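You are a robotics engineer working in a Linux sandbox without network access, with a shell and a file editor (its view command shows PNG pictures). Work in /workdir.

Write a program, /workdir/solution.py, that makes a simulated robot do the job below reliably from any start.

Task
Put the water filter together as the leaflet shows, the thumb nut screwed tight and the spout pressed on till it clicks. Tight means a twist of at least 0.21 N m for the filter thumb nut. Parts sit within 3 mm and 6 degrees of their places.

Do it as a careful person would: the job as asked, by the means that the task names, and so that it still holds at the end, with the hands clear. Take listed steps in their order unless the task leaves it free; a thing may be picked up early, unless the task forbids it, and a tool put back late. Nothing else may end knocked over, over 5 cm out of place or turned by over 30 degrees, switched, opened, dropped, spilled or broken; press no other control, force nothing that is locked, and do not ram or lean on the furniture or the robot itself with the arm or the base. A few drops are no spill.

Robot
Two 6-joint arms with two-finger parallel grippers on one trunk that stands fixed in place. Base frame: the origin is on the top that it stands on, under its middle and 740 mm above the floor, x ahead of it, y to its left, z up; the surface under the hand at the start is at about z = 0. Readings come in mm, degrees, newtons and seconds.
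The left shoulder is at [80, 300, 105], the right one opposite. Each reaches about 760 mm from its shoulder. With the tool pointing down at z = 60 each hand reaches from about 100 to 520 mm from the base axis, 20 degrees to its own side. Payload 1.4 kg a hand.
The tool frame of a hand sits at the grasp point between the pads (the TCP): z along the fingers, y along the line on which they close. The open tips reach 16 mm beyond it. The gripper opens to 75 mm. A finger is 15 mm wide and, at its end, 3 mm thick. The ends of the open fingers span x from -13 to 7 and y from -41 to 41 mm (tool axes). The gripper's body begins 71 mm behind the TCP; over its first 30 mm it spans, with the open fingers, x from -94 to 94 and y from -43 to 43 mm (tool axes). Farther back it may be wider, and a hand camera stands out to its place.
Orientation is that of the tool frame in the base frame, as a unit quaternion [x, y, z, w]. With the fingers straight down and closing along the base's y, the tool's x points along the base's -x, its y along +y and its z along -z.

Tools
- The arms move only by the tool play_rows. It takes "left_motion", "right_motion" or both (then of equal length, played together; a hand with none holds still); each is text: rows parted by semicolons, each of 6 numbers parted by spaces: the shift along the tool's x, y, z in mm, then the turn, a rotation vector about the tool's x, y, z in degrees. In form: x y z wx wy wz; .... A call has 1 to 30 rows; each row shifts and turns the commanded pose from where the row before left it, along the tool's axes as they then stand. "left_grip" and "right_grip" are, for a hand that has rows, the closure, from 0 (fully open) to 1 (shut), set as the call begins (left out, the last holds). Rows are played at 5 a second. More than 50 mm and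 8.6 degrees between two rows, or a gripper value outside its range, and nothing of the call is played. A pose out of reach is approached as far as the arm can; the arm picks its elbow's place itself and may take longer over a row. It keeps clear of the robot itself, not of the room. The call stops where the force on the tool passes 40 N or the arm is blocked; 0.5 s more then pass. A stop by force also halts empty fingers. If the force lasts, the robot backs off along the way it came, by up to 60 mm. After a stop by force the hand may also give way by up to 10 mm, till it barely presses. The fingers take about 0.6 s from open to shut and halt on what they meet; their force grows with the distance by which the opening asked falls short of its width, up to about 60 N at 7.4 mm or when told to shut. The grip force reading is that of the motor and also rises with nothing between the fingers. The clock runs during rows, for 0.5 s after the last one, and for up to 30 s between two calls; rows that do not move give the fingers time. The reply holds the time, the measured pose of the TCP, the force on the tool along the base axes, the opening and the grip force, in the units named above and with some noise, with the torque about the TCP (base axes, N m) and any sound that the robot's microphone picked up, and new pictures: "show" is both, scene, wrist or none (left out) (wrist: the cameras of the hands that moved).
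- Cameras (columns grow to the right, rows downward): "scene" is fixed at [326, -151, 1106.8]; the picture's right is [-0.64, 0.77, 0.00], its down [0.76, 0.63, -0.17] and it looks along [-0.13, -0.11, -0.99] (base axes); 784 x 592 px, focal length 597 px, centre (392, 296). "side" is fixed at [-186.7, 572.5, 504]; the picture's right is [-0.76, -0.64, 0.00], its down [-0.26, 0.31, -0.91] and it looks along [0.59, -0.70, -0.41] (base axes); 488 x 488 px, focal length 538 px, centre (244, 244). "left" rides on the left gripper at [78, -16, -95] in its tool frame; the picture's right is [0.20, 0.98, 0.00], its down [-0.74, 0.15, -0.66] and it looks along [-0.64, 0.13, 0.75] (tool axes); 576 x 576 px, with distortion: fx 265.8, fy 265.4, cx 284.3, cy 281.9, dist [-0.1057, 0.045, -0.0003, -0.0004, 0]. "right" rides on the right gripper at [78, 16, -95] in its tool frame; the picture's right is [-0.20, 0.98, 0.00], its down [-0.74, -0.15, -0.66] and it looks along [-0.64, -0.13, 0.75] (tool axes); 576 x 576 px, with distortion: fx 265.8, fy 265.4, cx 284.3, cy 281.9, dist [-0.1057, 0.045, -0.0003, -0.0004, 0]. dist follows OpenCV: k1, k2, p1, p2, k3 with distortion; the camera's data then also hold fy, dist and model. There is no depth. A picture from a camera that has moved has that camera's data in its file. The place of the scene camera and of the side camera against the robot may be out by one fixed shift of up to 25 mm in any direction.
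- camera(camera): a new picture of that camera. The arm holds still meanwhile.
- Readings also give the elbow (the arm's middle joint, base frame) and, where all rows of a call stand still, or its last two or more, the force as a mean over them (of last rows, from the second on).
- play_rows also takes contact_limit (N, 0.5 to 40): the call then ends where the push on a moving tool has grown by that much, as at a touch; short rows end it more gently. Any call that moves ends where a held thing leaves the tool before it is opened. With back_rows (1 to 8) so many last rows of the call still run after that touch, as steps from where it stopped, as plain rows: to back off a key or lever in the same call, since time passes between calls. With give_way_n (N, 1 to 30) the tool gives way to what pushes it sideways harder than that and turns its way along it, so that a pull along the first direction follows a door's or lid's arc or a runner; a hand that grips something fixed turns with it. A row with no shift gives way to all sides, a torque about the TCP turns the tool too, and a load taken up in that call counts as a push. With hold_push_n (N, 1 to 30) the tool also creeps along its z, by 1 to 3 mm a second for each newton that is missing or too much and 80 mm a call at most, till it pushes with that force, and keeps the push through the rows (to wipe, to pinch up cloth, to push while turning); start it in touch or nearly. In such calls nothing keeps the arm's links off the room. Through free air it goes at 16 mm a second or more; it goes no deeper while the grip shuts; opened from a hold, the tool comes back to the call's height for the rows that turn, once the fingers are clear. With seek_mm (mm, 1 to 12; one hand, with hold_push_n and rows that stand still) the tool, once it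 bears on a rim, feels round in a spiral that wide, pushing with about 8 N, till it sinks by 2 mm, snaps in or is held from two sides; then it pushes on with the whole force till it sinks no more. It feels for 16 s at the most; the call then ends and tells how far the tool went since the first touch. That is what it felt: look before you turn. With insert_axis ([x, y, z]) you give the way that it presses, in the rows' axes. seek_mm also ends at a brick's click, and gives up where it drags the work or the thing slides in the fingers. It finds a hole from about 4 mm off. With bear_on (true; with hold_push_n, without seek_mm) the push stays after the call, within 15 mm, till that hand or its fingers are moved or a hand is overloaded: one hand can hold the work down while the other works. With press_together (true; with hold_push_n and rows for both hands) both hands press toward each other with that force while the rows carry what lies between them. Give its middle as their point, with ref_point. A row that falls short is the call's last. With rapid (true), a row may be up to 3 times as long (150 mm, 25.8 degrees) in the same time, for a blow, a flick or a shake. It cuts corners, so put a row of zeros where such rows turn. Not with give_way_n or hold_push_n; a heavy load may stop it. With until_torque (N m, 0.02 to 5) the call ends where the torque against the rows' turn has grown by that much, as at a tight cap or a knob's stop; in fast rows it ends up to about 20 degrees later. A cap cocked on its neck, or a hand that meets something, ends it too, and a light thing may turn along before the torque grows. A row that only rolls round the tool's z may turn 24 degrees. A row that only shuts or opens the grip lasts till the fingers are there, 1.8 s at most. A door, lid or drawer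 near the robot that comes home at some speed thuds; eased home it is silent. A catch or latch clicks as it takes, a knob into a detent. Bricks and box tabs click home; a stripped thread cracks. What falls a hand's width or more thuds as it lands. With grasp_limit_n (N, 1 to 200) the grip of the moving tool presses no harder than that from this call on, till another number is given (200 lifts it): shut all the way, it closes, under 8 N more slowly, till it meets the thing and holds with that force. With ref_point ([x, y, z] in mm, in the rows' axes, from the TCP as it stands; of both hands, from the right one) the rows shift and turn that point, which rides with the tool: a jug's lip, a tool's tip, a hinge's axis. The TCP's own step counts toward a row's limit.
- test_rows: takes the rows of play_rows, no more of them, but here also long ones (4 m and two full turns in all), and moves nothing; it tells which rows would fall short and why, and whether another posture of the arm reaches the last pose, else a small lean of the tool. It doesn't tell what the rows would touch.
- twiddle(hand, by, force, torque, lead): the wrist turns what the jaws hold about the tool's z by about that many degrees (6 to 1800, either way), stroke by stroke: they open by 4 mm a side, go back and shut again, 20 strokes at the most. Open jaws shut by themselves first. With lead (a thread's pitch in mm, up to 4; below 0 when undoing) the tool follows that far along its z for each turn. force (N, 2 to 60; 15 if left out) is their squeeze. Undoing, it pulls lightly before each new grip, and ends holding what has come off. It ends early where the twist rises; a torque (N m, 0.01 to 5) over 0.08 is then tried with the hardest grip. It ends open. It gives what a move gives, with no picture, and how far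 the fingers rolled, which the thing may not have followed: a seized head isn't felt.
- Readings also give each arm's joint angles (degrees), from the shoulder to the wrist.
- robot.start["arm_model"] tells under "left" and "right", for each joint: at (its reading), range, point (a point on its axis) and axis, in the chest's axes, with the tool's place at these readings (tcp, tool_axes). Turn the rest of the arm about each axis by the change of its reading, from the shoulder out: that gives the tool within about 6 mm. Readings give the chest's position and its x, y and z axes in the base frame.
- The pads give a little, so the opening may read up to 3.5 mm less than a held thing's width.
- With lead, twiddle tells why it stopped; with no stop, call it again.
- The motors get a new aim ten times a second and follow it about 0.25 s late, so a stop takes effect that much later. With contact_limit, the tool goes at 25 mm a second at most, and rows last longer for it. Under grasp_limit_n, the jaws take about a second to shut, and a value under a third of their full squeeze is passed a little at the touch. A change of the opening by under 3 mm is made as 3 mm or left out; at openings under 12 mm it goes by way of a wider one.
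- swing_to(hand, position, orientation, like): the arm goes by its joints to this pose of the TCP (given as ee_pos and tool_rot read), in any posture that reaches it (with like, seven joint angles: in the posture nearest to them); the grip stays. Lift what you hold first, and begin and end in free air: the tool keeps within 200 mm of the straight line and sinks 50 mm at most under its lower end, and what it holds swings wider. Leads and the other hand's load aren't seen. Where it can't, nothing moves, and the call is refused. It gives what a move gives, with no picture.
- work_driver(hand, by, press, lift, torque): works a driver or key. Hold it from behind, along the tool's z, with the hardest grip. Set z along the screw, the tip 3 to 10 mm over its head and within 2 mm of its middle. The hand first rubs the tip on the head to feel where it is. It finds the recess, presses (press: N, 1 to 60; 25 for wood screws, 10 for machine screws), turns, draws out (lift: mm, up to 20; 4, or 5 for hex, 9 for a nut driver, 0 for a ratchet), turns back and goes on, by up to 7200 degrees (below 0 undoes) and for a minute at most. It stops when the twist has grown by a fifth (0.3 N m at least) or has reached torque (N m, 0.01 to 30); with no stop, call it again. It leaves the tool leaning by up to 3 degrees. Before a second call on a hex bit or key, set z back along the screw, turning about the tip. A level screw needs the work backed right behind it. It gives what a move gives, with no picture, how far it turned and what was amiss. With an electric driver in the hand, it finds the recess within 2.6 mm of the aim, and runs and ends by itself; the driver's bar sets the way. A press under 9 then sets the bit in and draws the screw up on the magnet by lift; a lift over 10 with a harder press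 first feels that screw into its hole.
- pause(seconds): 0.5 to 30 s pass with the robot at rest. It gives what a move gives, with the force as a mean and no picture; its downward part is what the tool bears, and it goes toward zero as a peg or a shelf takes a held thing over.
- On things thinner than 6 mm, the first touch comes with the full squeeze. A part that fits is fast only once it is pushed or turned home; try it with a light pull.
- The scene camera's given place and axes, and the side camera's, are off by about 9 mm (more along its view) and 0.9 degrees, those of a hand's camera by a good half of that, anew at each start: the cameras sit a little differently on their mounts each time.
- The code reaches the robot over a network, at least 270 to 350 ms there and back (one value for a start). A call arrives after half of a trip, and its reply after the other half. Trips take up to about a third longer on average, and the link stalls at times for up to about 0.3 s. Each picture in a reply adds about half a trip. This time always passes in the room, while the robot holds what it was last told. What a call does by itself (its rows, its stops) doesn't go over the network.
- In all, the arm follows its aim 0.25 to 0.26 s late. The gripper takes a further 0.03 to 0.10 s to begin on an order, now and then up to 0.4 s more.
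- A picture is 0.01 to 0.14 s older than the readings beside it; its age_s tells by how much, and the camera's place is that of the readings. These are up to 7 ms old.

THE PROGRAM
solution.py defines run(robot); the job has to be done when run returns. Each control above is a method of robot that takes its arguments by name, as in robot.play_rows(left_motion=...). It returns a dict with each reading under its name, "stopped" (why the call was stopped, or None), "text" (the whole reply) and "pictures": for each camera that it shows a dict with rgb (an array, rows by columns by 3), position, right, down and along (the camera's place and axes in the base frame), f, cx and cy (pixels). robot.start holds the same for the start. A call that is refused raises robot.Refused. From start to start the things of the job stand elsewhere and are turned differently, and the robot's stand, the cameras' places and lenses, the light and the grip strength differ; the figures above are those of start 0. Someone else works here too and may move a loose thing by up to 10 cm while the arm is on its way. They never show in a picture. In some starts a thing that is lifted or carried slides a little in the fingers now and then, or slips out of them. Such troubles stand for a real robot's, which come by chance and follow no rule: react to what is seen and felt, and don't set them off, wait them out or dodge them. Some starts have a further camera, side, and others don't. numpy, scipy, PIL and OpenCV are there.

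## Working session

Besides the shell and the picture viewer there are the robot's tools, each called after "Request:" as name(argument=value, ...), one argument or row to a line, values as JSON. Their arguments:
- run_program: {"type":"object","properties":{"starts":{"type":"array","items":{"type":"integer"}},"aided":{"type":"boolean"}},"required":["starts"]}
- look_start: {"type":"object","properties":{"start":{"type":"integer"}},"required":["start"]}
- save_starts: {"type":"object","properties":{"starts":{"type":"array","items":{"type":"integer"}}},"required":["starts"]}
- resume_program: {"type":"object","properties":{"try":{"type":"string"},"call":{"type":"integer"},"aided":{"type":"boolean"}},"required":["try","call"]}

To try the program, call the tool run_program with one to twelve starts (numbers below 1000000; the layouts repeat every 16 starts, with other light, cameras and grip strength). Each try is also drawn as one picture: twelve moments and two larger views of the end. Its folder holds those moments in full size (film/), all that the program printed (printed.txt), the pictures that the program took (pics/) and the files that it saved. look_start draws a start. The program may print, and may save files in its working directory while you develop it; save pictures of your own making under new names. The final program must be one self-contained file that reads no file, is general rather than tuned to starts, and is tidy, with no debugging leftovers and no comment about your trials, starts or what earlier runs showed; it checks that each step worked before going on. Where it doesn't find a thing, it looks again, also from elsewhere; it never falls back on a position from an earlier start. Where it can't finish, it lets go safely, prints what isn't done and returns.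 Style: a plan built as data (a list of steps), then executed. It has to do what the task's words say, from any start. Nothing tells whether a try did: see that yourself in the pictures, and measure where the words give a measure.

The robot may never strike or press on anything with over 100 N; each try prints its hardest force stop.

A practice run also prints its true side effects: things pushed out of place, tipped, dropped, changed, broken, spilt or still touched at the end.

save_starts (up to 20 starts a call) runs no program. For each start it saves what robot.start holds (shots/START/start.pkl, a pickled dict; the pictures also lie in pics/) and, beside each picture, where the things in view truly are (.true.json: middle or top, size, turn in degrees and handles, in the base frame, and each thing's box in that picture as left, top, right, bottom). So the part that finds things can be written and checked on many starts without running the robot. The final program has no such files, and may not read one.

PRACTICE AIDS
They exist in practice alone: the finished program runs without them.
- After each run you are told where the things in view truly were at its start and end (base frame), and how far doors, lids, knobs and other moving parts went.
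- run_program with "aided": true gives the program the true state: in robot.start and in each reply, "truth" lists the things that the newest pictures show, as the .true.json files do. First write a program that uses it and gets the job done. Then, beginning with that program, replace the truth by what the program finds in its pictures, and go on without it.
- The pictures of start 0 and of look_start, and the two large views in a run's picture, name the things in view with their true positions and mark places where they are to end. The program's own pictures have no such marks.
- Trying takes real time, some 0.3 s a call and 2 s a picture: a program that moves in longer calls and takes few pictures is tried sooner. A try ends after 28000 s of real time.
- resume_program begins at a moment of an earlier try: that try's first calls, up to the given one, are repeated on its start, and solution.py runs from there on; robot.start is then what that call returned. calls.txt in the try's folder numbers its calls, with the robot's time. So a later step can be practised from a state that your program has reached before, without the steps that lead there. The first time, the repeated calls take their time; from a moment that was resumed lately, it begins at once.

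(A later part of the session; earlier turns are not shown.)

```bash
cd /workdir && sed -n 1032,1380p solution.py; grep -n -i "open(\|pickle\|truth\|debug\|BRACE\|start [0-9]\|trial\|import os" solution.py
```

```text
# ---------------------------------------------------------------- the work place

TABLE = np.array([[80.0, -800.0], [540.0, 750.0]])
ON_RIBS = ("ring", "disc")
ON_TABLE = ("tray", "base")
PARKING = {"left": 26.0, "right": -70.0}


def thing_balls(thing):
    """A thing as small balls just under its skin, in its holder's axes."""
    points = [[x, 0.0, z] + (outer - 2.0) * heading(a) for x, _, outer, low, high in thing.shape.tubes + thing.shape.hull
              for z in np.linspace(low + 2.0, high - 2.0, int((high - low) / 25.0) + 2)
              for a in np.arange(0.0, 360.0, 700.0 / outer)]
    return np.c_[thing.local(np.array(points)), np.full(len(points), 2.0)]


def room_to(thing, points):
    """How far each point is from a thing."""
    local = thing.pose.inverse()(points)
    if thing.kind == "tray":
        out = np.max(np.abs(local[:, :2]) - [111.0, 131.0], 1)
        rim = np.hypot(np.maximum(np.abs(out) - 4.0, 0.0), np.maximum(local[:, 2] - 19.0, 0.0))
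        return np.where(out < 0.0, np.minimum(rim, local[:, 2] - TRAY_FLOOR), rim)
    if thing.kind == "ribs":
        return np.linalg.norm(np.maximum(np.abs(np.abs(local) - [9.0, 0.0, 0.0]) - [1.5, 28.0, RIBS], 0.0), axis=1)
    x, _, outer, low, high = np.array(thing.shape.tubes + thing.shape.hull).T[:, :, None]
    out, up = np.hypot(local[:, 0] - x, local[:, 1]) - outer, np.maximum(local[:, 2] - high, low - local[:, 2])
    return np.min(np.hypot(np.maximum(out, 0.0), np.maximum(up, 0.0)) + np.minimum(np.maximum(out, up), 0.0), 0)


def self_room(q, balls):
    """How far the hand's balls are from the arm's own foot and upper arm."""
    elbow, _, tool = Kinematics.chain(q)
    points, room = tool(balls[:, :3]), np.inf
    for start, end, radius in ((-105.0 * EZ, np.zeros(3), 58.0), (20.0 * heading(q[0]), elbow, 50.0)):
        share = np.clip((points - start) @ (end - start) / np.sum((end - start) ** 2), 0.0, 1.0)
        apart = np.linalg.norm(points - start - np.outer(share, end - start), axis=1)
        room = min(room, np.min(apart - balls[:, 3]) - radius)
    return room


class Cell:
    """The robot and the things around it: looking, and getting about without touching."""

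    WANTED = (("tray", "tray", "base"),
              ("ring", "disc", "disc", "disc", "carbon cartridge", "resin cartridge", "mineral cartridge", "lid", "nut"),
              ("sleeve",), ("spout",))

    def __init__(self, robot):
        self.robot, self.belief = robot, Belief()
        self.arms = [Arm(robot, self.belief, name) for name in ("left", "right")]
        self.arms[0].other, self.arms[1].other = self.arms[::-1]
        self.scene = Frame(self.belief, told_pose(robot.start["pictures"]["scene"]), [18.0, 18.0, 20.0, 0.8, 0.8, 0.8])
        self.resting = {arm.name: arm.balls(self.roost(arm, PARKING[arm.name])) for arm in self.arms}
        self.things = []
        self.unseen = [Thing(self.belief, kind, Pose(), np.zeros(6)) for kind in sum(self.WANTED, ())]

    def all(self, kind):
        return [thing for thing in self.things if thing.kind == kind]

    # -- looking

    def picture(self, arm):
        """A new view from a hand's camera, with the hand itself left out."""
        arm.send([arm.command], show="wrist")
        view = View(arm.reply["pictures"].pop(arm.name), arm.camera)
        if arm.gap > OPEN - 1.0 and arm.finger_looks < 4:
            absorb(self.belief, view, [arm.fingers], [])
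            arm.finger_looks += arm.fingers.found
        for block in hand_blocks(arm.gap):
            view.block(arm.camera.local.inverse()(block))
        view.in_front = arm.held if arm.gap > 28.0 else None
        arm.glare += 0.3 * (view.glare() - arm.glare)
        return view

    def look(self, arm):
        """Bring all that a hand's camera shows up to date."""
        view = self.picture(arm)
        self.belief.loosen(arm.slots[:6], np.full(6, 0.02))
        things = [thing for thing in self.things if thing.kind != "ribs"]
        loose = [thing for thing in things if not thing.parent]
        for thing in loose:
            thing.loosen(lying(0.15, 0.05 * thing.shape.turned, 0.6 if thing.kind == "spout" else 0.03))
        absorb(self.belief, view, things, self.things)
        for thing in loose:
            riders = [other for other in self.things if other.parent is thing and other.shown > 0.25]
            thing.found |= 2 * sum(other.found for other in riders) > len(riders)
            if thing.found:
                self.confirm(thing)
            elif thing.shown > 0.6 or sum(other.shown for other in riders) > 1.2:
                thing.doubt()
        self.gather(view)
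        return view

    def overview(self):
        """Search the scene camera's picture, with the arms left out."""
        view = View(self.robot.camera(camera="scene")["pictures"]["scene"], self.scene)
        cube = np.mgrid[-1:2:2, -1:2:2, -1:2:2].reshape(3, -1).T
        for arm in self.arms:
            joints = arm.foot.pose(arm.linkage()[0][[0, 2, 3]])
            for a, b in zip(joints, [*joints[1:], arm.pose.origin]):
                view.block(self.scene.pose.inverse()(np.vstack([a + 35.0 * cube, b + 35.0 * cube])))
        self.gather(view)
        return view

    def confirm(self, thing):
        """Note that a close look has shown a thing; a ring or disc is first seen on two ribs that run along its tray."""
        if thing.kind in ON_RIBS and not thing.confirmed and thing.pose.origin[2] > RIBS - 2.0:
            self.things.append(Thing(self.belief, "ribs", Pose(None, at_height(thing.pose.origin, 0.0)), np.zeros(6)))
        for ribs in self.all("ribs"):
            ribs.local.axes = min(self.all("tray"),
                                  key=lambda tray: np.linalg.norm(tray.pose.origin - ribs.pose.origin)).pose.axes
        thing.confirmed, thing.doubted, thing.home, thing.stray = True, False, thing.pose.origin, 150.0

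    # -- searching

    def on_tray(self, points, margin=0.0):
        return np.any([np.all(np.abs(tray.pose.inverse()(points)[..., :2]) < np.array([108.0, 128.0]) - margin, -1)
                       for tray in self.all("tray")] or [np.zeros(points.shape[:-1], bool)], 0)

    def places(self, thing, points):
        """The places over these points of the table at which a thing could stand."""
        laid_out = not thing.confirmed and thing.kind not in ON_TABLE
        free = self.on_tray(points, 8.0) if laid_out else np.ones(len(points), bool)
        floor = RIBS if laid_out and thing.kind in ON_RIBS else TRAY_FLOOR
        z = np.where(self.on_tray(points) & (thing.kind not in ON_TABLE), floor, 0.0)
        for other in self.things:
            apart = np.linalg.norm((points - other.pose.origin)[:, :2], axis=1)
            rival = other is not thing and (other.kind == "tray") == (thing.kind == "tray")
            if other.kind == "ribs" and thing.kind not in ON_TABLE:
                z[apart < 12.0] = RIBS
            elif rival and not other.parent and not other.doubted:
                free &= apart > 0.85 * (other.shape.radius + thing.shape.radius)
        return (points * [1.0, 1.0, 0.0] + np.outer(z, EZ))[free]

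    def traces(self, thing, view):
        """Good sightings of a thing; the clear sleeve and the shiny spout take several close views.

        Unless it has fallen, it is first sought upright. Behind the trays, the leaflet's drawings look much like parts.
        """
        views, least = [view], 0.42
        if thing.kind == "tray":
            least = 0.36 if view.camera is self.scene else 0.55
        if thing.kind in FAINT:
            if view.camera is self.scene:
                return []
            views = thing.clues = (thing.clues + [view])[-3:]
            least = {"sleeve": (0.52, 0.42, 0.4), "spout": (1.0, 0.42, 0.37)}[thing.kind][len(views) - 1]
        known = [other for other in self.things if other.standing() and not other.doubted and thing.kind not in ON_TABLE]
        low, high = thing.home + [[-thing.stray], [thing.stray]] if thing.confirmed else TABLE
        stacked = thing.kind == "base" and any(other.parent is thing for other in self.things)
        shape = SHAPES["plate"] if stacked else thing.shape
        views, rest = [unexplained(each, known) for each in views], partial(self.places, thing)
        upright = sightings(views, shape, UPRIGHT, low, high, rest)
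        found, thing.hints = [(score, pose) for score, pose in upright if score > least], thing.hints + upright[:1]
        if thing.confirmed and (thing.fallen
                                or len(thing.hints) > 4) and view.camera is not self.scene and len(thing.clues) != 1:
            found += [(score - 0.08, pose) for posture in shape.postures
                      for score, pose in sightings(views[-1:], shape, posture, low, high, rest) if score > 0.44]
        behind = max((other.pose.origin[0] + 135.0 for other in known if other.kind == "tray"), default=np.inf)
        return [(score, pose) for score, pose in found if score > 0.65 or pose(shape.height / 2.0 * EZ)[0] < behind]

    def gather(self, view):
        """Search a view for what has not been seen yet or is no longer where it was; the clearest first."""
        for kinds in self.WANTED:
            sought = [thing for thing in self.unseen + [thing for thing in self.things if thing.doubted]
                      if thing.kind in kinds]
            offers = [(score, thing, pose) for thing in sought for score, pose in self.traces(thing, view)]
            for score, thing, pose in sorted(offers, key=lambda offer: -offer[0] - 0.05 * offer[1].doubted):
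                if thing in sought and len(self.places(thing, pose.origin[None])):
                    sought.remove(thing)
                    self.adopt(view, thing, pose)

    def adopt(self, view, thing, pose):
        """Take a thing to be where a search has shown it. A lying nut's ends look alike: it points as it last did."""
        if thing.kind == "nut" and pose.axes[:, 2] @ thing.pointing < 0.0:
            pose = pose * Pose(turn(EX, 180.0), 21.5 * EZ)
        thing.fallen = pose.toppled() or thing.fallen and thing.kind in ON_RIBS
        thing.put(pose, lying(60.0, 20.0 * thing.shape.turned))
        if thing.fallen:
            thing.loosen([0.0, 0.0, 3.0, 5.0, 5.0, 5.0], thing.middle())
        if thing in self.unseen:
            self.unseen.remove(thing)
            self.things.append(thing)
        self.belief.cover, _ = refine(self.belief, view, [thing], self.things, self.belief.cover,
                                      np.zeros(len(self.belief.cover)), (1.3, 1.0, 0.8))
        pixel = np.linalg.norm(view.eye.origin - pose.origin) / view.focal[0]
        thing.loosen(pixel * (lying(3.5, 0.8) if thing.kind == "tray" else lying(0.4, 0.3 * thing.shape.turned)))
        thing.doubted, thing.clues = False, []

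    def lookouts(self, thing):
        """Take one view after another in which a thing may show: where it was or seemed to be, then all round."""
        holder = next((arm for arm in self.arms if arm.held), None)

        def tour(centres, swings):
            for centre in centres:
                for swing in swings:
                    yield self.inspect(at_height(centre, 20.0), swing, holder)
                yield self.overview()

        def from_afar():
            for arm, out in product([holder] if holder else self.arms[::-1], (-40.0, -10.0, 20.0)):
                self.perch(arm, out * arm.side)
                yield self.overview()
                yield self.look(arm)

        if thing.confirmed:
            yield from tour([thing.home], (0.0, 60.0, -60.0))
            yield from tour([thing.home + 0.8 * thing.stray * heading(a) for a in range(0, 360, 60)], (0.0,))
        elif thing.kind in ON_TABLE:
            yield from from_afar()
        yield from tour([pose.origin for _, pose in sorted(thing.hints, key=lambda hint: -hint[0])[:1]], (45.0, -45.0, 0.0))
        yield from tour([tray.pose([x, y, 0.0]) for tray in self.all("tray") for x in (-50.0, 50.0) for y in (-60.0, 60.0)],
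                        (40.0, -40.0))
        yield from from_afar()

    def hunt(self, thing):
        """Look from here and there till a thing is found."""
        views = self.lookouts(thing)
        while thing in self.unseen or thing.doubted:
            if next(views, "none left") == "none left":
                raise Trouble("the %s is nowhere to be seen" % thing.kind)

    # -- getting about

    def clearance(self, arm, pose, gap=None, skip=()):
        """The least distance of the hand, and of what it holds, from the table, the things and the other arm.

        Far behind the tips the hand's place is less sure, so its first millimetres from a part count for little.
        The same goes for the room to the right of the trays, where household things may stand.
        A held thing is taken to have slid down in the fingers by a fifth of its height.
        """
        balls = hand_balls(arm.gap if gap is None else gap, arm.side)
        if arm.held and arm.held not in skip:
            balls = np.vstack([balls, thing_balls(arm.held) - np.r_[0.2 * arm.held.shape.height * pose.axes[2], 0.0]])
        points, berth = pose(balls[:, :3]), np.clip(0.1 * (TIPS[2] - balls[:, 2]), 0.0, 7.0)
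        room = np.minimum(points[:, 2], np.linalg.norm(points[:, :2], axis=1) - 55.0)
        for thing in self.things:
            if thing.standing() and thing not in skip:
                apart = room_to(thing, points)
                unsure = np.clip(0.92 * (apart - balls[:, 3]), 0.0, berth) * (thing.kind not in ON_TABLE)
                room = np.minimum(room, apart - unsure)
        beyond = min((tray.pose.origin[1] for tray in self.all("tray")), default=TABLE[0, 1]) - 143.0
        apart = np.maximum(points[:, 1] - beyond, points[:, 2] - 92.0)
        room = np.minimum(room, apart - np.clip(0.97 * (apart - balls[:, 3]), 0.0, 16.0))
        others = self.resting[arm.other.name]
        room = np.minimum(room, np.min(np.linalg.norm(points[:, None] - others[:, :3], axis=2) - others[:, 3], 1) - 45.0)
        return np.min(room - balls[:, 3])

    def ease(self, arm, pose):
        """Degrees to the nearest joint stop; less where the wrist's axes line up, or near the trunk or the arm."""
        q = arm.aim(pose)
        return min(Kinematics.margin(q), 78.0 - abs(q[4]), 91.0 + arm.side * q[0],
                   self_room(q, hand_balls(OPEN, arm.side)[::2]) / 2.0)

    def raised(self, arm, pose, z):
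        """The pose lifted to a height, leaning outward as far as the wrist needs there."""
        across = heading(bearing(pose.origin - arm.stand) - 90.0)
        poses = [Pose(turn(across, lean) @ pose.axes, at_height(pose.origin, max(z, pose.origin[2])))
                 for lean in range(0, 60, 2)]
        return max(poses, key=lambda each: min(Kinematics.margin(arm.aim(each)), 3.5))

    def lifts(self, arm, end):
        """(cost, pose) for an end of a route and for ever higher poses over it; to tilt a held thing costs most."""
        poses = [self.raised(arm, end, z) for z in np.arange(end.origin[2] + 15.0, 330.0, 20.0)]
        rates = [0.1, 5.0 if arm.held else 0.5]
        return [(0.0, end)] + [(np.linalg.norm(pose.minus(end).reshape(2, 3), axis=1) @ rates, pose)
                               for pose in poses if Kinematics.margin(arm.aim(pose)) > -3.0]

    def route(self, arm, goal):
        """Joint angles that take the hand up, across and down to a pose; only near the ends may the room be tight."""
        start, best, balls = arm.pose, (np.inf, None), hand_balls(OPEN, arm.side)[::2]
        ends = [(end.origin, self.clearance(arm, end) - 1.5) for end in (start, goal)]

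        @cache
        def lack(*q):
            pose = arm.reached(np.array(q))
            needed = min(22.0, *(room + 0.3 * np.linalg.norm((pose.origin - origin)[:2]) for origin, room in ends))
            return max(needed - min(self.clearance(arm, pose), self_room(np.array(q), balls) + 15.0), 0.0)

        options = [(a + b, first, last) for (a, first), (b, last) in product(self.lifts(arm, start), self.lifts(arm, goal))]
        for cost, first, last in sorted(options, key=lambda option: option[0]):
            if cost > best[0] - 4.0:
                break
            a, b = arm.aim(first), arm.aim(last)
            count = int(max(np.abs(b - a).max() / 5.5, np.linalg.norm(last.origin - first.origin) / 32.0)) + 2
            up = arm.line(start, first, 25.0)[:-2] if first is not start else []
            across = [a + (b - a) * share for share in np.sin(np.linspace(0, np.pi / 2, count + 3)[1:]) ** 2]
            down = arm.line(last, goal, 25.0) if last is not goal else []
            checks = up + down + list(np.linspace(a, b, 2 * count))
            if all(cost + lack(*q) ** 2 < best[0] for q in checks):
                best = cost + max(lack(*q) for q in checks) ** 2, up + across + down
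        return best[1]

    def travel(self, arm, goal, **options):
        """Take the hand to a pose in free air, with the other arm out of the way."""
        if self.ease(arm, goal) < -3.0:
            raise Mishap("the %s arm does not reach far enough" % arm.name)
        self.park(arm.other)
        arm.follow(self.route(arm, goal), **options)

    def rise(self, arm, z=225.0):
        """Straight up out of whatever stands around the hand."""
        start = arm.pose
        if start.origin[2] < z - 5.0:
            count = int((z - start.origin[2]) / 16.0) + 2
            arm.follow([arm.aim(self.raised(arm, start, each)) for each in np.linspace(start.origin[2], z, count)[1:]])

    def roost(self, arm, out):
        return Pose(attitude(out, 28.0), at_height(arm.stand + 200.0 * heading(out), 250.0))

    def perch(self, arm, out):
        self.travel(arm, self.roost(arm, out))

    def park(self, arm):
        if not arm.parked:
            arm.follow(self.route(arm, self.roost(arm, PARKING[arm.name])))
            arm.parked = True

    def vantage(self, arm, point, swing):
        """A pose from which the hand's camera looks down at a point, about `swing` off the way out from its arm."""
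        choices, outward = [], bearing(point - arm.stand)
        for lean, roll, aside in product(np.arange(6.0, 52.0, 8.0), np.arange(-110.0, 111.0, 20.0),
                                         np.arange(-80.0, 81.0, 20.0)):
            axes = attitude(outward + aside, lean) @ turn(EZ, roll)
            eye = Pose(axes) * arm.camera.local
            for tilt, height in product((28.0, 18.0), (230.0, 185.0)):
                ray = eye.axes @ turn(EX, tilt) @ EZ
                pose = Pose(axes, point - eye.origin - ray * (point[2] - height - eye.origin[2]) / ray[2])
                twisted = abs(wrap(bearing(pose.origin - arm.stand) - outward - aside))
                choices.append((6.0 * ray[2] - tilt / 15.0 - height / 60.0
                                + abs(wrap(bearing(ray) - outward - swing)) / 20.0 + twisted / 40.0, pose))
        return next((pose for _, pose in sorted(choices, key=lambda choice: choice[0])
                     if self.ease(arm, pose) > 4.0 and self.clearance(arm, pose) > 20.0), None)

    def inspect(self, point, swing=0.0, arm=None):
        """Look down at a point with a given hand, unless it is empty and dazzled, or else with the one that suits best."""
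        arms = sorted(self.arms, key=lambda each: abs(np.linalg.norm(point - each.stand) - 400.0))
        if arm:
            arms = [arm] if arm.held else sorted((arm, arm.other), key=Arm.dazzled)
        for arm in arms:
            pose = self.vantage(arm, point, swing)
            if pose:
                self.travel(arm, pose)
                return self.look(arm)
        return None


# ---------------------------------------------------------------- holds
```

Request:
run_program(
  starts=[198,199,243,244,245,248,249],
)

```text
start 198: the program ran to its end; ended at 988 s after 385 calls; force stops 0; side effects: none; picture: runs/063_start198/film.png
truly, at the start (base frame, mm): filter base middle [347.0, -240.0, 82.0], turned -119.0 degrees; seal ring middle [197.0, 116.0, 15.0], turned -74.0 degrees; strainer disc middle [260.0, -472.0, 17.0], turned -90.0 degrees; carbon cartridge middle [380.0, -540.0, 21.0], turned -90.0 degrees; strainer disc middle [260.0, -540.0, 17.0], turned -90.0 degrees; resin cartridge middle [380.0, -608.0, 21.0], turned -90.0 degrees; strainer disc middle [260.0, -608.0, 17.0], turned -90.0 degrees; mineral cartridge middle [380.0, -472.0, 21.0], turned -90.0 degrees; filter sleeve middle [351.0, 161.0, 64.0], turned -74.0 degrees; filter lid middle [285.0, 84.0, 14.0], turned -74.0 degrees; filter thumb nut middle [228.0, 10.0, 16.0], turned -74.0 degrees; filter spout middle [362.0, 44.0, 66.0], turned -164.0 degrees; cartridge tray middle [330.0, -540.0, 9.0], turned -90.0 degrees; housing tray middle [285.0, 84.0, 10.0], turned -74.0 degrees; small washing tub middle [315.0, -780.0, 45.0], turned -90.0 degrees; small yellow t-shirt middle [326.0, -788.0, 36.0], its own corners (two of the hem, then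 the upper outer ends) [[301.0, -836.0, 5.0], [309.0, -768.0, 5.0], [294.0, -704.0, 5.0], [367.0, -833.0, 5.0]], the middle of its top edge [344.0, -728.0, 40.0], 19% lying open
truly, at the end (base frame, mm): filter base middle [347.0, -240.0, 82.0], turned -119.0 degrees; seal ring middle [357.0, -222.0, 24.0], turned -111.0 degrees; strainer disc middle [356.0, -222.0, 26.0], turned -34.0 degrees; carbon cartridge middle [356.0, -222.0, 44.0], turned -36.0 degrees; strainer disc middle [356.0, -222.0, 62.0], turned -23.0 degrees; resin cartridge middle [357.0, -222.0, 81.0], turned -30.0 degrees; strainer disc middle [357.0, -222.0, 99.0], turned -17.0 degrees; mineral cartridge middle [356.0, -222.0, 118.0], turned -50.0 degrees; filter sleeve middle [358.0, -222.0, 84.0], turned -122.0 degrees; filter lid middle [357.0, -222.0, 144.0], turned -124.0 degrees; filter thumb nut middle [357.0, -222.0, 162.0], turned -173.0 degrees; filter spout middle [313.0, -300.0, 86.0], turned -119.0 degrees; cartridge tray middle [332.0, -539.0, 9.0], turned -90.0 degrees; orange flannel middle [30.0, 652.0, 234.0], its own corners [[26.0, 789.0, 144.0], [20.0, 525.0, 144.0], [31.0, 525.0, 149.0], [39.0, 782.0, 149.0]], 8% lying open; housing tray middle [285.0, 83.0, 10.0], turned -74.0 degrees; small washing tub middle [315.0, -780.0, 45.0], turned -90.0 degrees
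The thumb nut is tight: 0.34 N m.
The water filter is assembled.

start 199: the program ran to its end; ended at 1015 s after 389 calls; force stops 0; side effects: none; picture: runs/063_start199/film.png
truly, at the start (base frame, mm): filter base middle [266.0, 103.0, 82.0], turned 78.0 degrees; seal ring middle [243.0, 445.0, 15.0], turned -96.0 degrees; strainer disc middle [260.0, -172.0, 17.0], turned -90.0 degrees; carbon cartridge middle [380.0, -240.0, 21.0], turned -90.0 degrees; strainer disc middle [260.0, -240.0, 17.0], turned -90.0 degrees; resin cartridge middle [380.0, -308.0, 21.0], turned -90.0 degrees; strainer disc middle [260.0, -308.0, 17.0], turned -90.0 degrees; mineral cartridge middle [380.0, -172.0, 21.0], turned -90.0 degrees; filter sleeve middle [402.0, 427.0, 64.0], turned -96.0 degrees; filter lid middle [311.0, 382.0, 14.0], turned -96.0 degrees; filter thumb nut middle [230.0, 335.0, 16.0], turned -96.0 degrees; filter spout middle [366.0, 315.0, 66.0], turned 174.0 degrees; cartridge tray middle [330.0, -240.0, 9.0], turned -90.0 degrees; housing tray middle [311.0, 382.0, 10.0], turned -96.0 degrees; small yellow t-shirt middle [326.0, -488.0, 36.0], its own corners (two of the hem, then the upper outer ends) [[301.0, -536.0, 5.0], [309.0, -468.0, 5.0], [294.0, -404.0, 5.0], [367.0, -533.0, 5.0]], the middle of its top edge [344.0, -428.0, 40.0], 19% lying open; small washing tub middle [315.0, -480.0, 45.0], turned -90.0 degrees
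truly, at the end (base frame, mm): filter base middle [266.0, 103.0, 82.0], turned 78.0 degrees; seal ring middle [262.0, 84.0, 24.0], turned 160.0 degrees; strainer disc middle [262.0, 84.0, 26.0], turned -68.0 degrees; carbon cartridge middle [262.0, 84.0, 44.0], turned -37.0 degrees; strainer disc middle [262.0, 84.0, 62.0], turned -65.0 degrees; resin cartridge middle [262.0, 84.0, 81.0], turned -30.0 degrees; strainer disc middle [261.0, 84.0, 99.0], turned 17.0 degrees; mineral cartridge middle [262.0, 84.0, 118.0], turned -49.0 degrees; filter sleeve middle [262.0, 84.0, 84.0], turned -168.0 degrees; filter lid middle [262.0, 83.0, 144.0], turned -153.0 degrees; filter thumb nut middle [262.0, 84.0, 162.0], turned 121.0 degrees; filter spout middle [281.0, 171.0, 86.0], turned 77.0 degrees; housing tray middle [311.0, 382.0, 10.0], turned -96.0 degrees; small yellow t-shirt middle [326.0, -488.0, 36.0], its own corners (two of the hem, then the upper outer ends) [[301.0, -536.0, 5.0], [309.0, -468.0, 5.0], [294.0, -404.0, 5.0], [367.0, -533.0, 5.0]], the middle of its top edge [344.0, -428.0, 40.0], 19% lying open; small washing tub middle [315.0, -480.0, 45.0], turned -90.0 degrees; cartridge tray middle [330.0, -240.0, 9.0], turned -90.0 degrees
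The thumb nut is tight: 0.32 N m.
The water filter is assembled.

start 243: the program ran to its end; ended at 1073 s after 413 calls; force stops 0; side effects: none; picture: runs/063_start243/film.png
truly, at the start (base frame, mm): filter base middle [326.0, 80.0, 82.0], turned 178.0 degrees; seal ring middle [206.0, 420.0, 15.0], turned -76.0 degrees; strainer disc middle [260.0, -172.0, 17.0], turned -90.0 degrees; carbon cartridge middle [380.0, -240.0, 21.0], turned -90.0 degrees; strainer disc middle [260.0, -240.0, 17.0], turned -90.0 degrees; resin cartridge middle [380.0, -308.0, 21.0], turned -90.0 degrees; strainer disc middle [260.0, -308.0, 17.0], turned -90.0 degrees; mineral cartridge middle [380.0, -172.0, 21.0], turned -90.0 degrees; filter sleeve middle [361.0, 457.0, 64.0], turned -76.0 degrees; filter lid middle [291.0, 384.0, 14.0], turned -76.0 degrees; filter thumb nut middle [231.0, 313.0, 16.0], turned -76.0 degrees; filter spout middle [366.0, 340.0, 66.0], turned -166.0 degrees; cartridge tray middle [330.0, -240.0, 9.0], turned -90.0 degrees; housing tray middle [291.0, 384.0, 10.0], turned -76.0 degrees; filter leaflet middle [569.0, 158.0, 133.0], turned -90.0 degrees; small yellow t-shirt middle [326.0, -488.0, 36.0], its own corners (two of the hem, then the upper outer ends) [[301.0, -536.0, 5.0], [309.0, -468.0, 5.0], [294.0, -404.0, 5.0], [367.0, -533.0, 5.0]], the middle of its top edge [344.0, -428.0, 40.0], 19% lying open
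truly, at the end (base frame, mm): filter base middle [326.0, 80.0, 82.0], turned 178.0 degrees; seal ring middle [347.0, 79.0, 24.0], turned -127.0 degrees; strainer disc middle [346.0, 79.0, 26.0], turned -62.0 degrees; carbon cartridge middle [346.0, 79.0, 44.0], turned -48.0 degrees; strainer disc middle [346.0, 79.0, 62.0], turned -52.0 degrees; resin cartridge middle [346.0, 79.0, 81.0], turned -45.0 degrees; strainer disc middle [346.0, 79.0, 99.0], turned 1.0 degrees; mineral cartridge middle [346.0, 79.0, 118.0], turned -74.0 degrees; filter sleeve middle [346.0, 78.0, 84.0], turned -145.0 degrees; filter lid middle [347.0, 79.0, 144.0], turned -98.0 degrees; filter thumb nut middle [346.0, 79.0, 162.0], turned 148.0 degrees; filter spout middle [257.0, 82.0, 86.0], turned 178.0 degrees; housing tray middle [292.0, 383.0, 10.0], turned -76.0 degrees; small yellow t-shirt middle [326.0, -488.0, 36.0], its own corners (two of the hem, then the upper outer ends) [[301.0, -536.0, 5.0], [309.0, -468.0, 5.0], [294.0, -404.0, 5.0], [367.0, -533.0, 5.0]], the middle of its top edge [344.0, -428.0, 40.0], 19% lying open; small washing tub middle [315.0, -480.0, 45.0], turned -90.0 degrees; cartridge tray middle [330.0, -240.0, 9.0], turned -90.0 degrees
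fit the resin cartridge: the resin cartridge does not show where it was
The thumb nut is tight: 0.38 N m.
The water filter is assembled.

start 244: the program ran to its end; ended at 1058 s after 398 calls; force stops 0; side effects: none; picture: runs/063_start244/film.png
truly, at the start (base frame, mm): filter base middle [285.0, -258.0, 82.0], turned -4.0 degrees; seal ring middle [138.0, 109.0, 15.0], turned -73.0 degrees; strainer disc middle [210.0, -472.0, 17.0], turned -90.0 degrees; carbon cartridge middle [330.0, -540.0, 21.0], turned -90.0 degrees; strainer disc middle [210.0, -540.0, 17.0], turned -90.0 degrees; resin cartridge middle [330.0, -608.0, 21.0], turned -90.0 degrees; strainer disc middle [210.0, -608.0, 17.0], turned -90.0 degrees; mineral cartridge middle [330.0, -472.0, 21.0], turned -90.0 degrees; filter sleeve middle [291.0, 156.0, 64.0], turned -73.0 degrees; filter lid middle [225.0, 79.0, 14.0], turned -73.0 degrees; filter thumb nut middle [170.0, 4.0, 16.0], turned -73.0 degrees; filter spout middle [303.0, 40.0, 66.0], turned -163.0 degrees; filter leaflet middle [535.0, -339.0, 133.0], turned -88.0 degrees; housing tray middle [225.0, 79.0, 10.0], turned -73.0 degrees; cartridge tray middle [280.0, -540.0, 9.0], turned -90.0 degrees
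truly, at the end (base frame, mm): filter base middle [285.0, -258.0, 82.0], turned -5.0 degrees; seal ring middle [264.0, -256.0, 24.0], turned -143.0 degrees; strainer disc middle [265.0, -256.0, 26.0], turned -33.0 degrees; carbon cartridge middle [264.0, -256.0, 44.0], turned -36.0 degrees; strainer disc middle [264.0, -256.0, 62.0], turned -20.0 degrees; resin cartridge middle [265.0, -255.0, 81.0], turned -25.0 degrees; strainer disc middle [265.0, -255.0, 99.0], turned -19.0 degrees; mineral cartridge middle [265.0, -256.0, 118.0], turned -44.0 degrees; filter sleeve middle [265.0, -256.0, 84.0], turned -133.0 degrees; filter lid middle [265.0, -256.0, 144.0], turned -130.0 degrees; filter thumb nut middle [265.0, -256.0, 162.0], turned 173.0 degrees; filter spout middle [354.0, -263.0, 86.0], turned -4.0 degrees; cartridge tray middle [282.0, -539.0, 9.0], turned -90.0 degrees; orange flannel middle [-20.0, 652.0, 234.0], its own corners [[-24.0, 789.0, 144.0], [-30.0, 525.0, 144.0], [-19.0, 525.0, 149.0], [-11.0, 782.0, 149.0]], 8% lying open; small washing tub middle [265.0, -780.0, 45.0], turned -90.0 degrees; housing tray middle [225.0, 79.0, 10.0], turned -73.0 degrees
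The thumb nut is tight: 0.40 N m.
The water filter is assembled.

start 245: the program ran to its end; ended at 1040 s after 399 calls; force stops 0; side effects: none; picture: runs/063_start245/film.png
truly, at the start (base frame, mm): filter base middle [300.0, -262.0, 82.0], turned -20.0 degrees; seal ring middle [192.0, 183.0, 15.0], turned -82.0 degrees; strainer disc middle [210.0, -422.0, 17.0], turned -90.0 degrees; carbon cartridge middle [330.0, -490.0, 21.0], turned -90.0 degrees; strainer disc middle [210.0, -490.0, 17.0], turned -90.0 degrees; resin cartridge middle [330.0, -558.0, 21.0], turned -90.0 degrees; strainer disc middle [210.0, -558.0, 17.0], turned -90.0 degrees; mineral cartridge middle [330.0, -422.0, 21.0], turned -90.0 degrees; filter sleeve middle [351.0, 204.0, 64.0], turned -82.0 degrees; filter lid middle [274.0, 139.0, 14.0], turned -82.0 degrees; filter thumb nut middle [207.0, 74.0, 16.0], turned -82.0 degrees; filter spout middle [344.0, 88.0, 66.0], turned -172.0 degrees; small washing tub middle [265.0, -730.0, 45.0], turned -90.0 degrees; small yellow t-shirt middle [276.0, -738.0, 36.0], its own corners (two of the hem, then the upper outer ends) [[251.0, -786.0, 5.0], [259.0, -718.0, 5.0], [244.0, -654.0, 5.0], [317.0, -783.0, 5.0]], the middle of its top edge [294.0, -678.0, 40.0], 19% lying open; cartridge tray middle [280.0, -490.0, 9.0], turned -90.0 degrees; housing tray middle [274.0, 139.0, 10.0], turned -82.0 degrees
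truly, at the end (base frame, mm): filter base middle [300.0, -262.0, 82.0], turned -20.0 degrees; seal ring middle [281.0, -255.0, 24.0], turned -144.0 degrees; strainer disc middle [280.0, -255.0, 26.0], turned -18.0 degrees; carbon cartridge middle [281.0, -255.0, 44.0], turned -41.0 degrees; strainer disc middle [280.0, -255.0, 62.0], turned -27.0 degrees; resin cartridge middle [281.0, -255.0, 81.0], turned -33.0 degrees; strainer disc middle [280.0, -255.0, 99.0], turned -17.0 degrees; mineral cartridge middle [280.0, -255.0, 118.0], turned -54.0 degrees; filter sleeve middle [282.0, -255.0, 84.0], turned -134.0 degrees; filter lid middle [281.0, -255.0, 144.0], turned -128.0 degrees; filter thumb nut middle [281.0, -255.0, 162.0], turned 167.0 degrees; filter spout middle [365.0, -286.0, 86.0], turned -20.0 degrees; cartridge tray middle [280.0, -490.0, 9.0], turned -90.0 degrees; housing tray middle [274.0, 139.0, 10.0], turned -82.0 degrees; small washing tub middle [265.0, -730.0, 45.0], turned -90.0 degrees; small yellow t-shirt middle [276.0, -738.0, 36.0], its own corners (two of the hem, then the upper outer ends) [[251.0, -786.0, 5.0], [259.0, -718.0, 5.0], [244.0, -654.0, 5.0], [317.0, -783.0, 5.0]], the middle of its top edge [294.0, -678.0, 40.0], 19% lying open
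The thumb nut is tight: 0.33 N m.
The water filter is assembled.

start 248: the program ran to its end; ended at 1004 s after 387 calls; force stops 0; side effects: none; picture: runs/063_start248/film.png
truly, at the start (base frame, mm): filter base middle [356.0, -237.0, 82.0], turned -90.0 degrees; seal ring middle [247.0, 138.0, 15.0], turned -95.0 degrees; strainer disc middle [260.0, -472.0, 17.0], turned -90.0 degrees; carbon cartridge middle [380.0, -540.0, 21.0], turned -90.0 degrees; strainer disc middle [260.0, -540.0, 17.0], turned -90.0 degrees; resin cartridge middle [380.0, -608.0, 21.0], turned -90.0 degrees; strainer disc middle [260.0, -608.0, 17.0], turned -90.0 degrees; mineral cartridge middle [380.0, -472.0, 21.0], turned -90.0 degrees; filter sleeve middle [406.0, 125.0, 64.0], turned -95.0 degrees; filter lid middle [317.0, 77.0, 14.0], turned -95.0 degrees; filter thumb nut middle [238.0, 28.0, 16.0], turned -95.0 degrees; filter spout middle [374.0, 12.0, 66.0], turned 175.0 degrees; cartridge tray middle [330.0, -540.0, 9.0], turned -90.0 degrees; small washing tub middle [315.0, -780.0, 45.0], turned -90.0 degrees; small yellow t-shirt middle [326.0, -788.0, 36.0], its own corners (two of the hem, then the upper outer ends) [[301.0, -836.0, 5.0], [309.0, -768.0, 5.0], [294.0, -704.0, 5.0], [367.0, -833.0, 5.0]], the middle of its top edge [344.0, -728.0, 40.0], 19% lying open; housing tray middle [317.0, 77.0, 10.0], turned -95.0 degrees
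truly, at the end (base frame, mm): filter base middle [356.0, -237.0, 82.0], turned -90.0 degrees; seal ring middle [356.0, -216.0, 24.0], turned -145.0 degrees; strainer disc middle [356.0, -217.0, 26.0], turned -31.0 degrees; carbon cartridge middle [356.0, -217.0, 44.0], turned -37.0 degrees; strainer disc middle [356.0, -217.0, 62.0], turned -24.0 degrees; resin cartridge middle [355.0, -217.0, 81.0], turned -38.0 degrees; strainer disc middle [356.0, -217.0, 99.0], turned -16.0 degrees; mineral cartridge middle [356.0, -217.0, 118.0], turned -47.0 degrees; filter sleeve middle [356.0, -216.0, 84.0], turned -133.0 degrees; filter lid middle [355.0, -217.0, 144.0], turned -143.0 degrees; filter thumb nut middle [356.0, -217.0, 162.0], turned 151.0 degrees; filter spout middle [356.0, -307.0, 86.0], turned -89.0 degrees; cartridge tray middle [332.0, -539.0, 9.0], turned -90.0 degrees; orange flannel middle [30.0, 652.0, 234.0], its own corners [[26.0, 789.0, 144.0], [20.0, 525.0, 144.0], [31.0, 525.0, 149.0], [39.0, 782.0, 149.0]], 8% lying open; housing tray middle [317.0, 77.0, 10.0], turned -95.0 degrees; small washing tub middle [315.0, -780.0, 45.0], turned -90.0 degrees
fit the resin cartridge: the resin cartridge does not show where it was
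The thumb nut is tight: 0.40 N m.
The water filter is assembled.

start 249: the program ran to its end; ended at 1007 s after 380 calls; force stops 0; side effects: none; picture: runs/063_start249/film.png
truly, at the start (base frame, mm): filter base middle [305.0, -233.0, 82.0], turned 83.0 degrees; seal ring middle [158.0, 142.0, 15.0], turned -82.0 degrees; strainer disc middle [210.0, -422.0, 17.0], turned -90.0 degrees; carbon cartridge middle [330.0, -490.0, 21.0], turned -90.0 degrees; strainer disc middle [210.0, -490.0, 17.0], turned -90.0 degrees; resin cartridge middle [330.0, -558.0, 21.0], turned -90.0 degrees; strainer disc middle [210.0, -558.0, 17.0], turned -90.0 degrees; mineral cartridge middle [330.0, -422.0, 21.0], turned -90.0 degrees; filter sleeve middle [316.0, 166.0, 64.0], turned -82.0 degrees; filter lid middle [240.0, 99.0, 14.0], turned -82.0 degrees; filter thumb nut middle [174.0, 34.0, 16.0], turned -82.0 degrees; filter spout middle [311.0, 49.0, 66.0], turned -172.0 degrees; small washing tub middle [265.0, -730.0, 45.0], turned -90.0 degrees; small yellow t-shirt middle [276.0, -738.0, 36.0], its own corners (two of the hem, then the upper outer ends) [[251.0, -786.0, 5.0], [259.0, -718.0, 5.0], [244.0, -654.0, 5.0], [317.0, -783.0, 5.0]], the middle of its top edge [294.0, -678.0, 40.0], 19% lying open; cartridge tray middle [280.0, -490.0, 9.0], turned -90.0 degrees; housing tray middle [240.0, 99.0, 10.0], turned -82.0 degrees
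truly, at the end (base frame, mm): filter base middle [305.0, -233.0, 82.0], turned 83.0 degrees; seal ring middle [303.0, -253.0, 24.0], turned -154.0 degrees; strainer disc middle [302.0, -253.0, 26.0], turned -8.0 degrees; carbon cartridge middle [302.0, -253.0, 44.0], turned -35.0 degrees; strainer disc middle [302.0, -253.0, 62.0], turned -25.0 degrees; resin cartridge middle [302.0, -253.0, 81.0], turned -32.0 degrees; strainer disc middle [302.0, -253.0, 99.0], turned -16.0 degrees; mineral cartridge middle [302.0, -253.0, 118.0], turned -56.0 degrees; filter sleeve middle [303.0, -253.0, 84.0], turned -136.0 degrees; filter lid middle [303.0, -253.0, 144.0], turned -141.0 degrees; filter thumb nut middle [302.0, -253.0, 162.0], turned 162.0 degrees; filter spout middle [314.0, -164.0, 86.0], turned 83.0 degrees; cartridge tray middle [281.0, -490.0, 9.0], turned -90.0 degrees; small washing tub middle [265.0, -730.0, 45.0], turned -90.0 degrees; small yellow t-shirt middle [276.0, -738.0, 36.0], its own corners (two of the hem, then the upper outer ends) [[251.0, -786.0, 5.0], [259.0, -718.0, 5.0], [244.0, -654.0, 5.0], [317.0, -783.0, 5.0]], the middle of its top edge [294.0, -678.0, 40.0], 19% lying open; housing tray middle [240.0, 99.0, 10.0], turned -82.0 degrees
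The thumb nut is tight: 0.35 N m.
The water filter is assembled.
```

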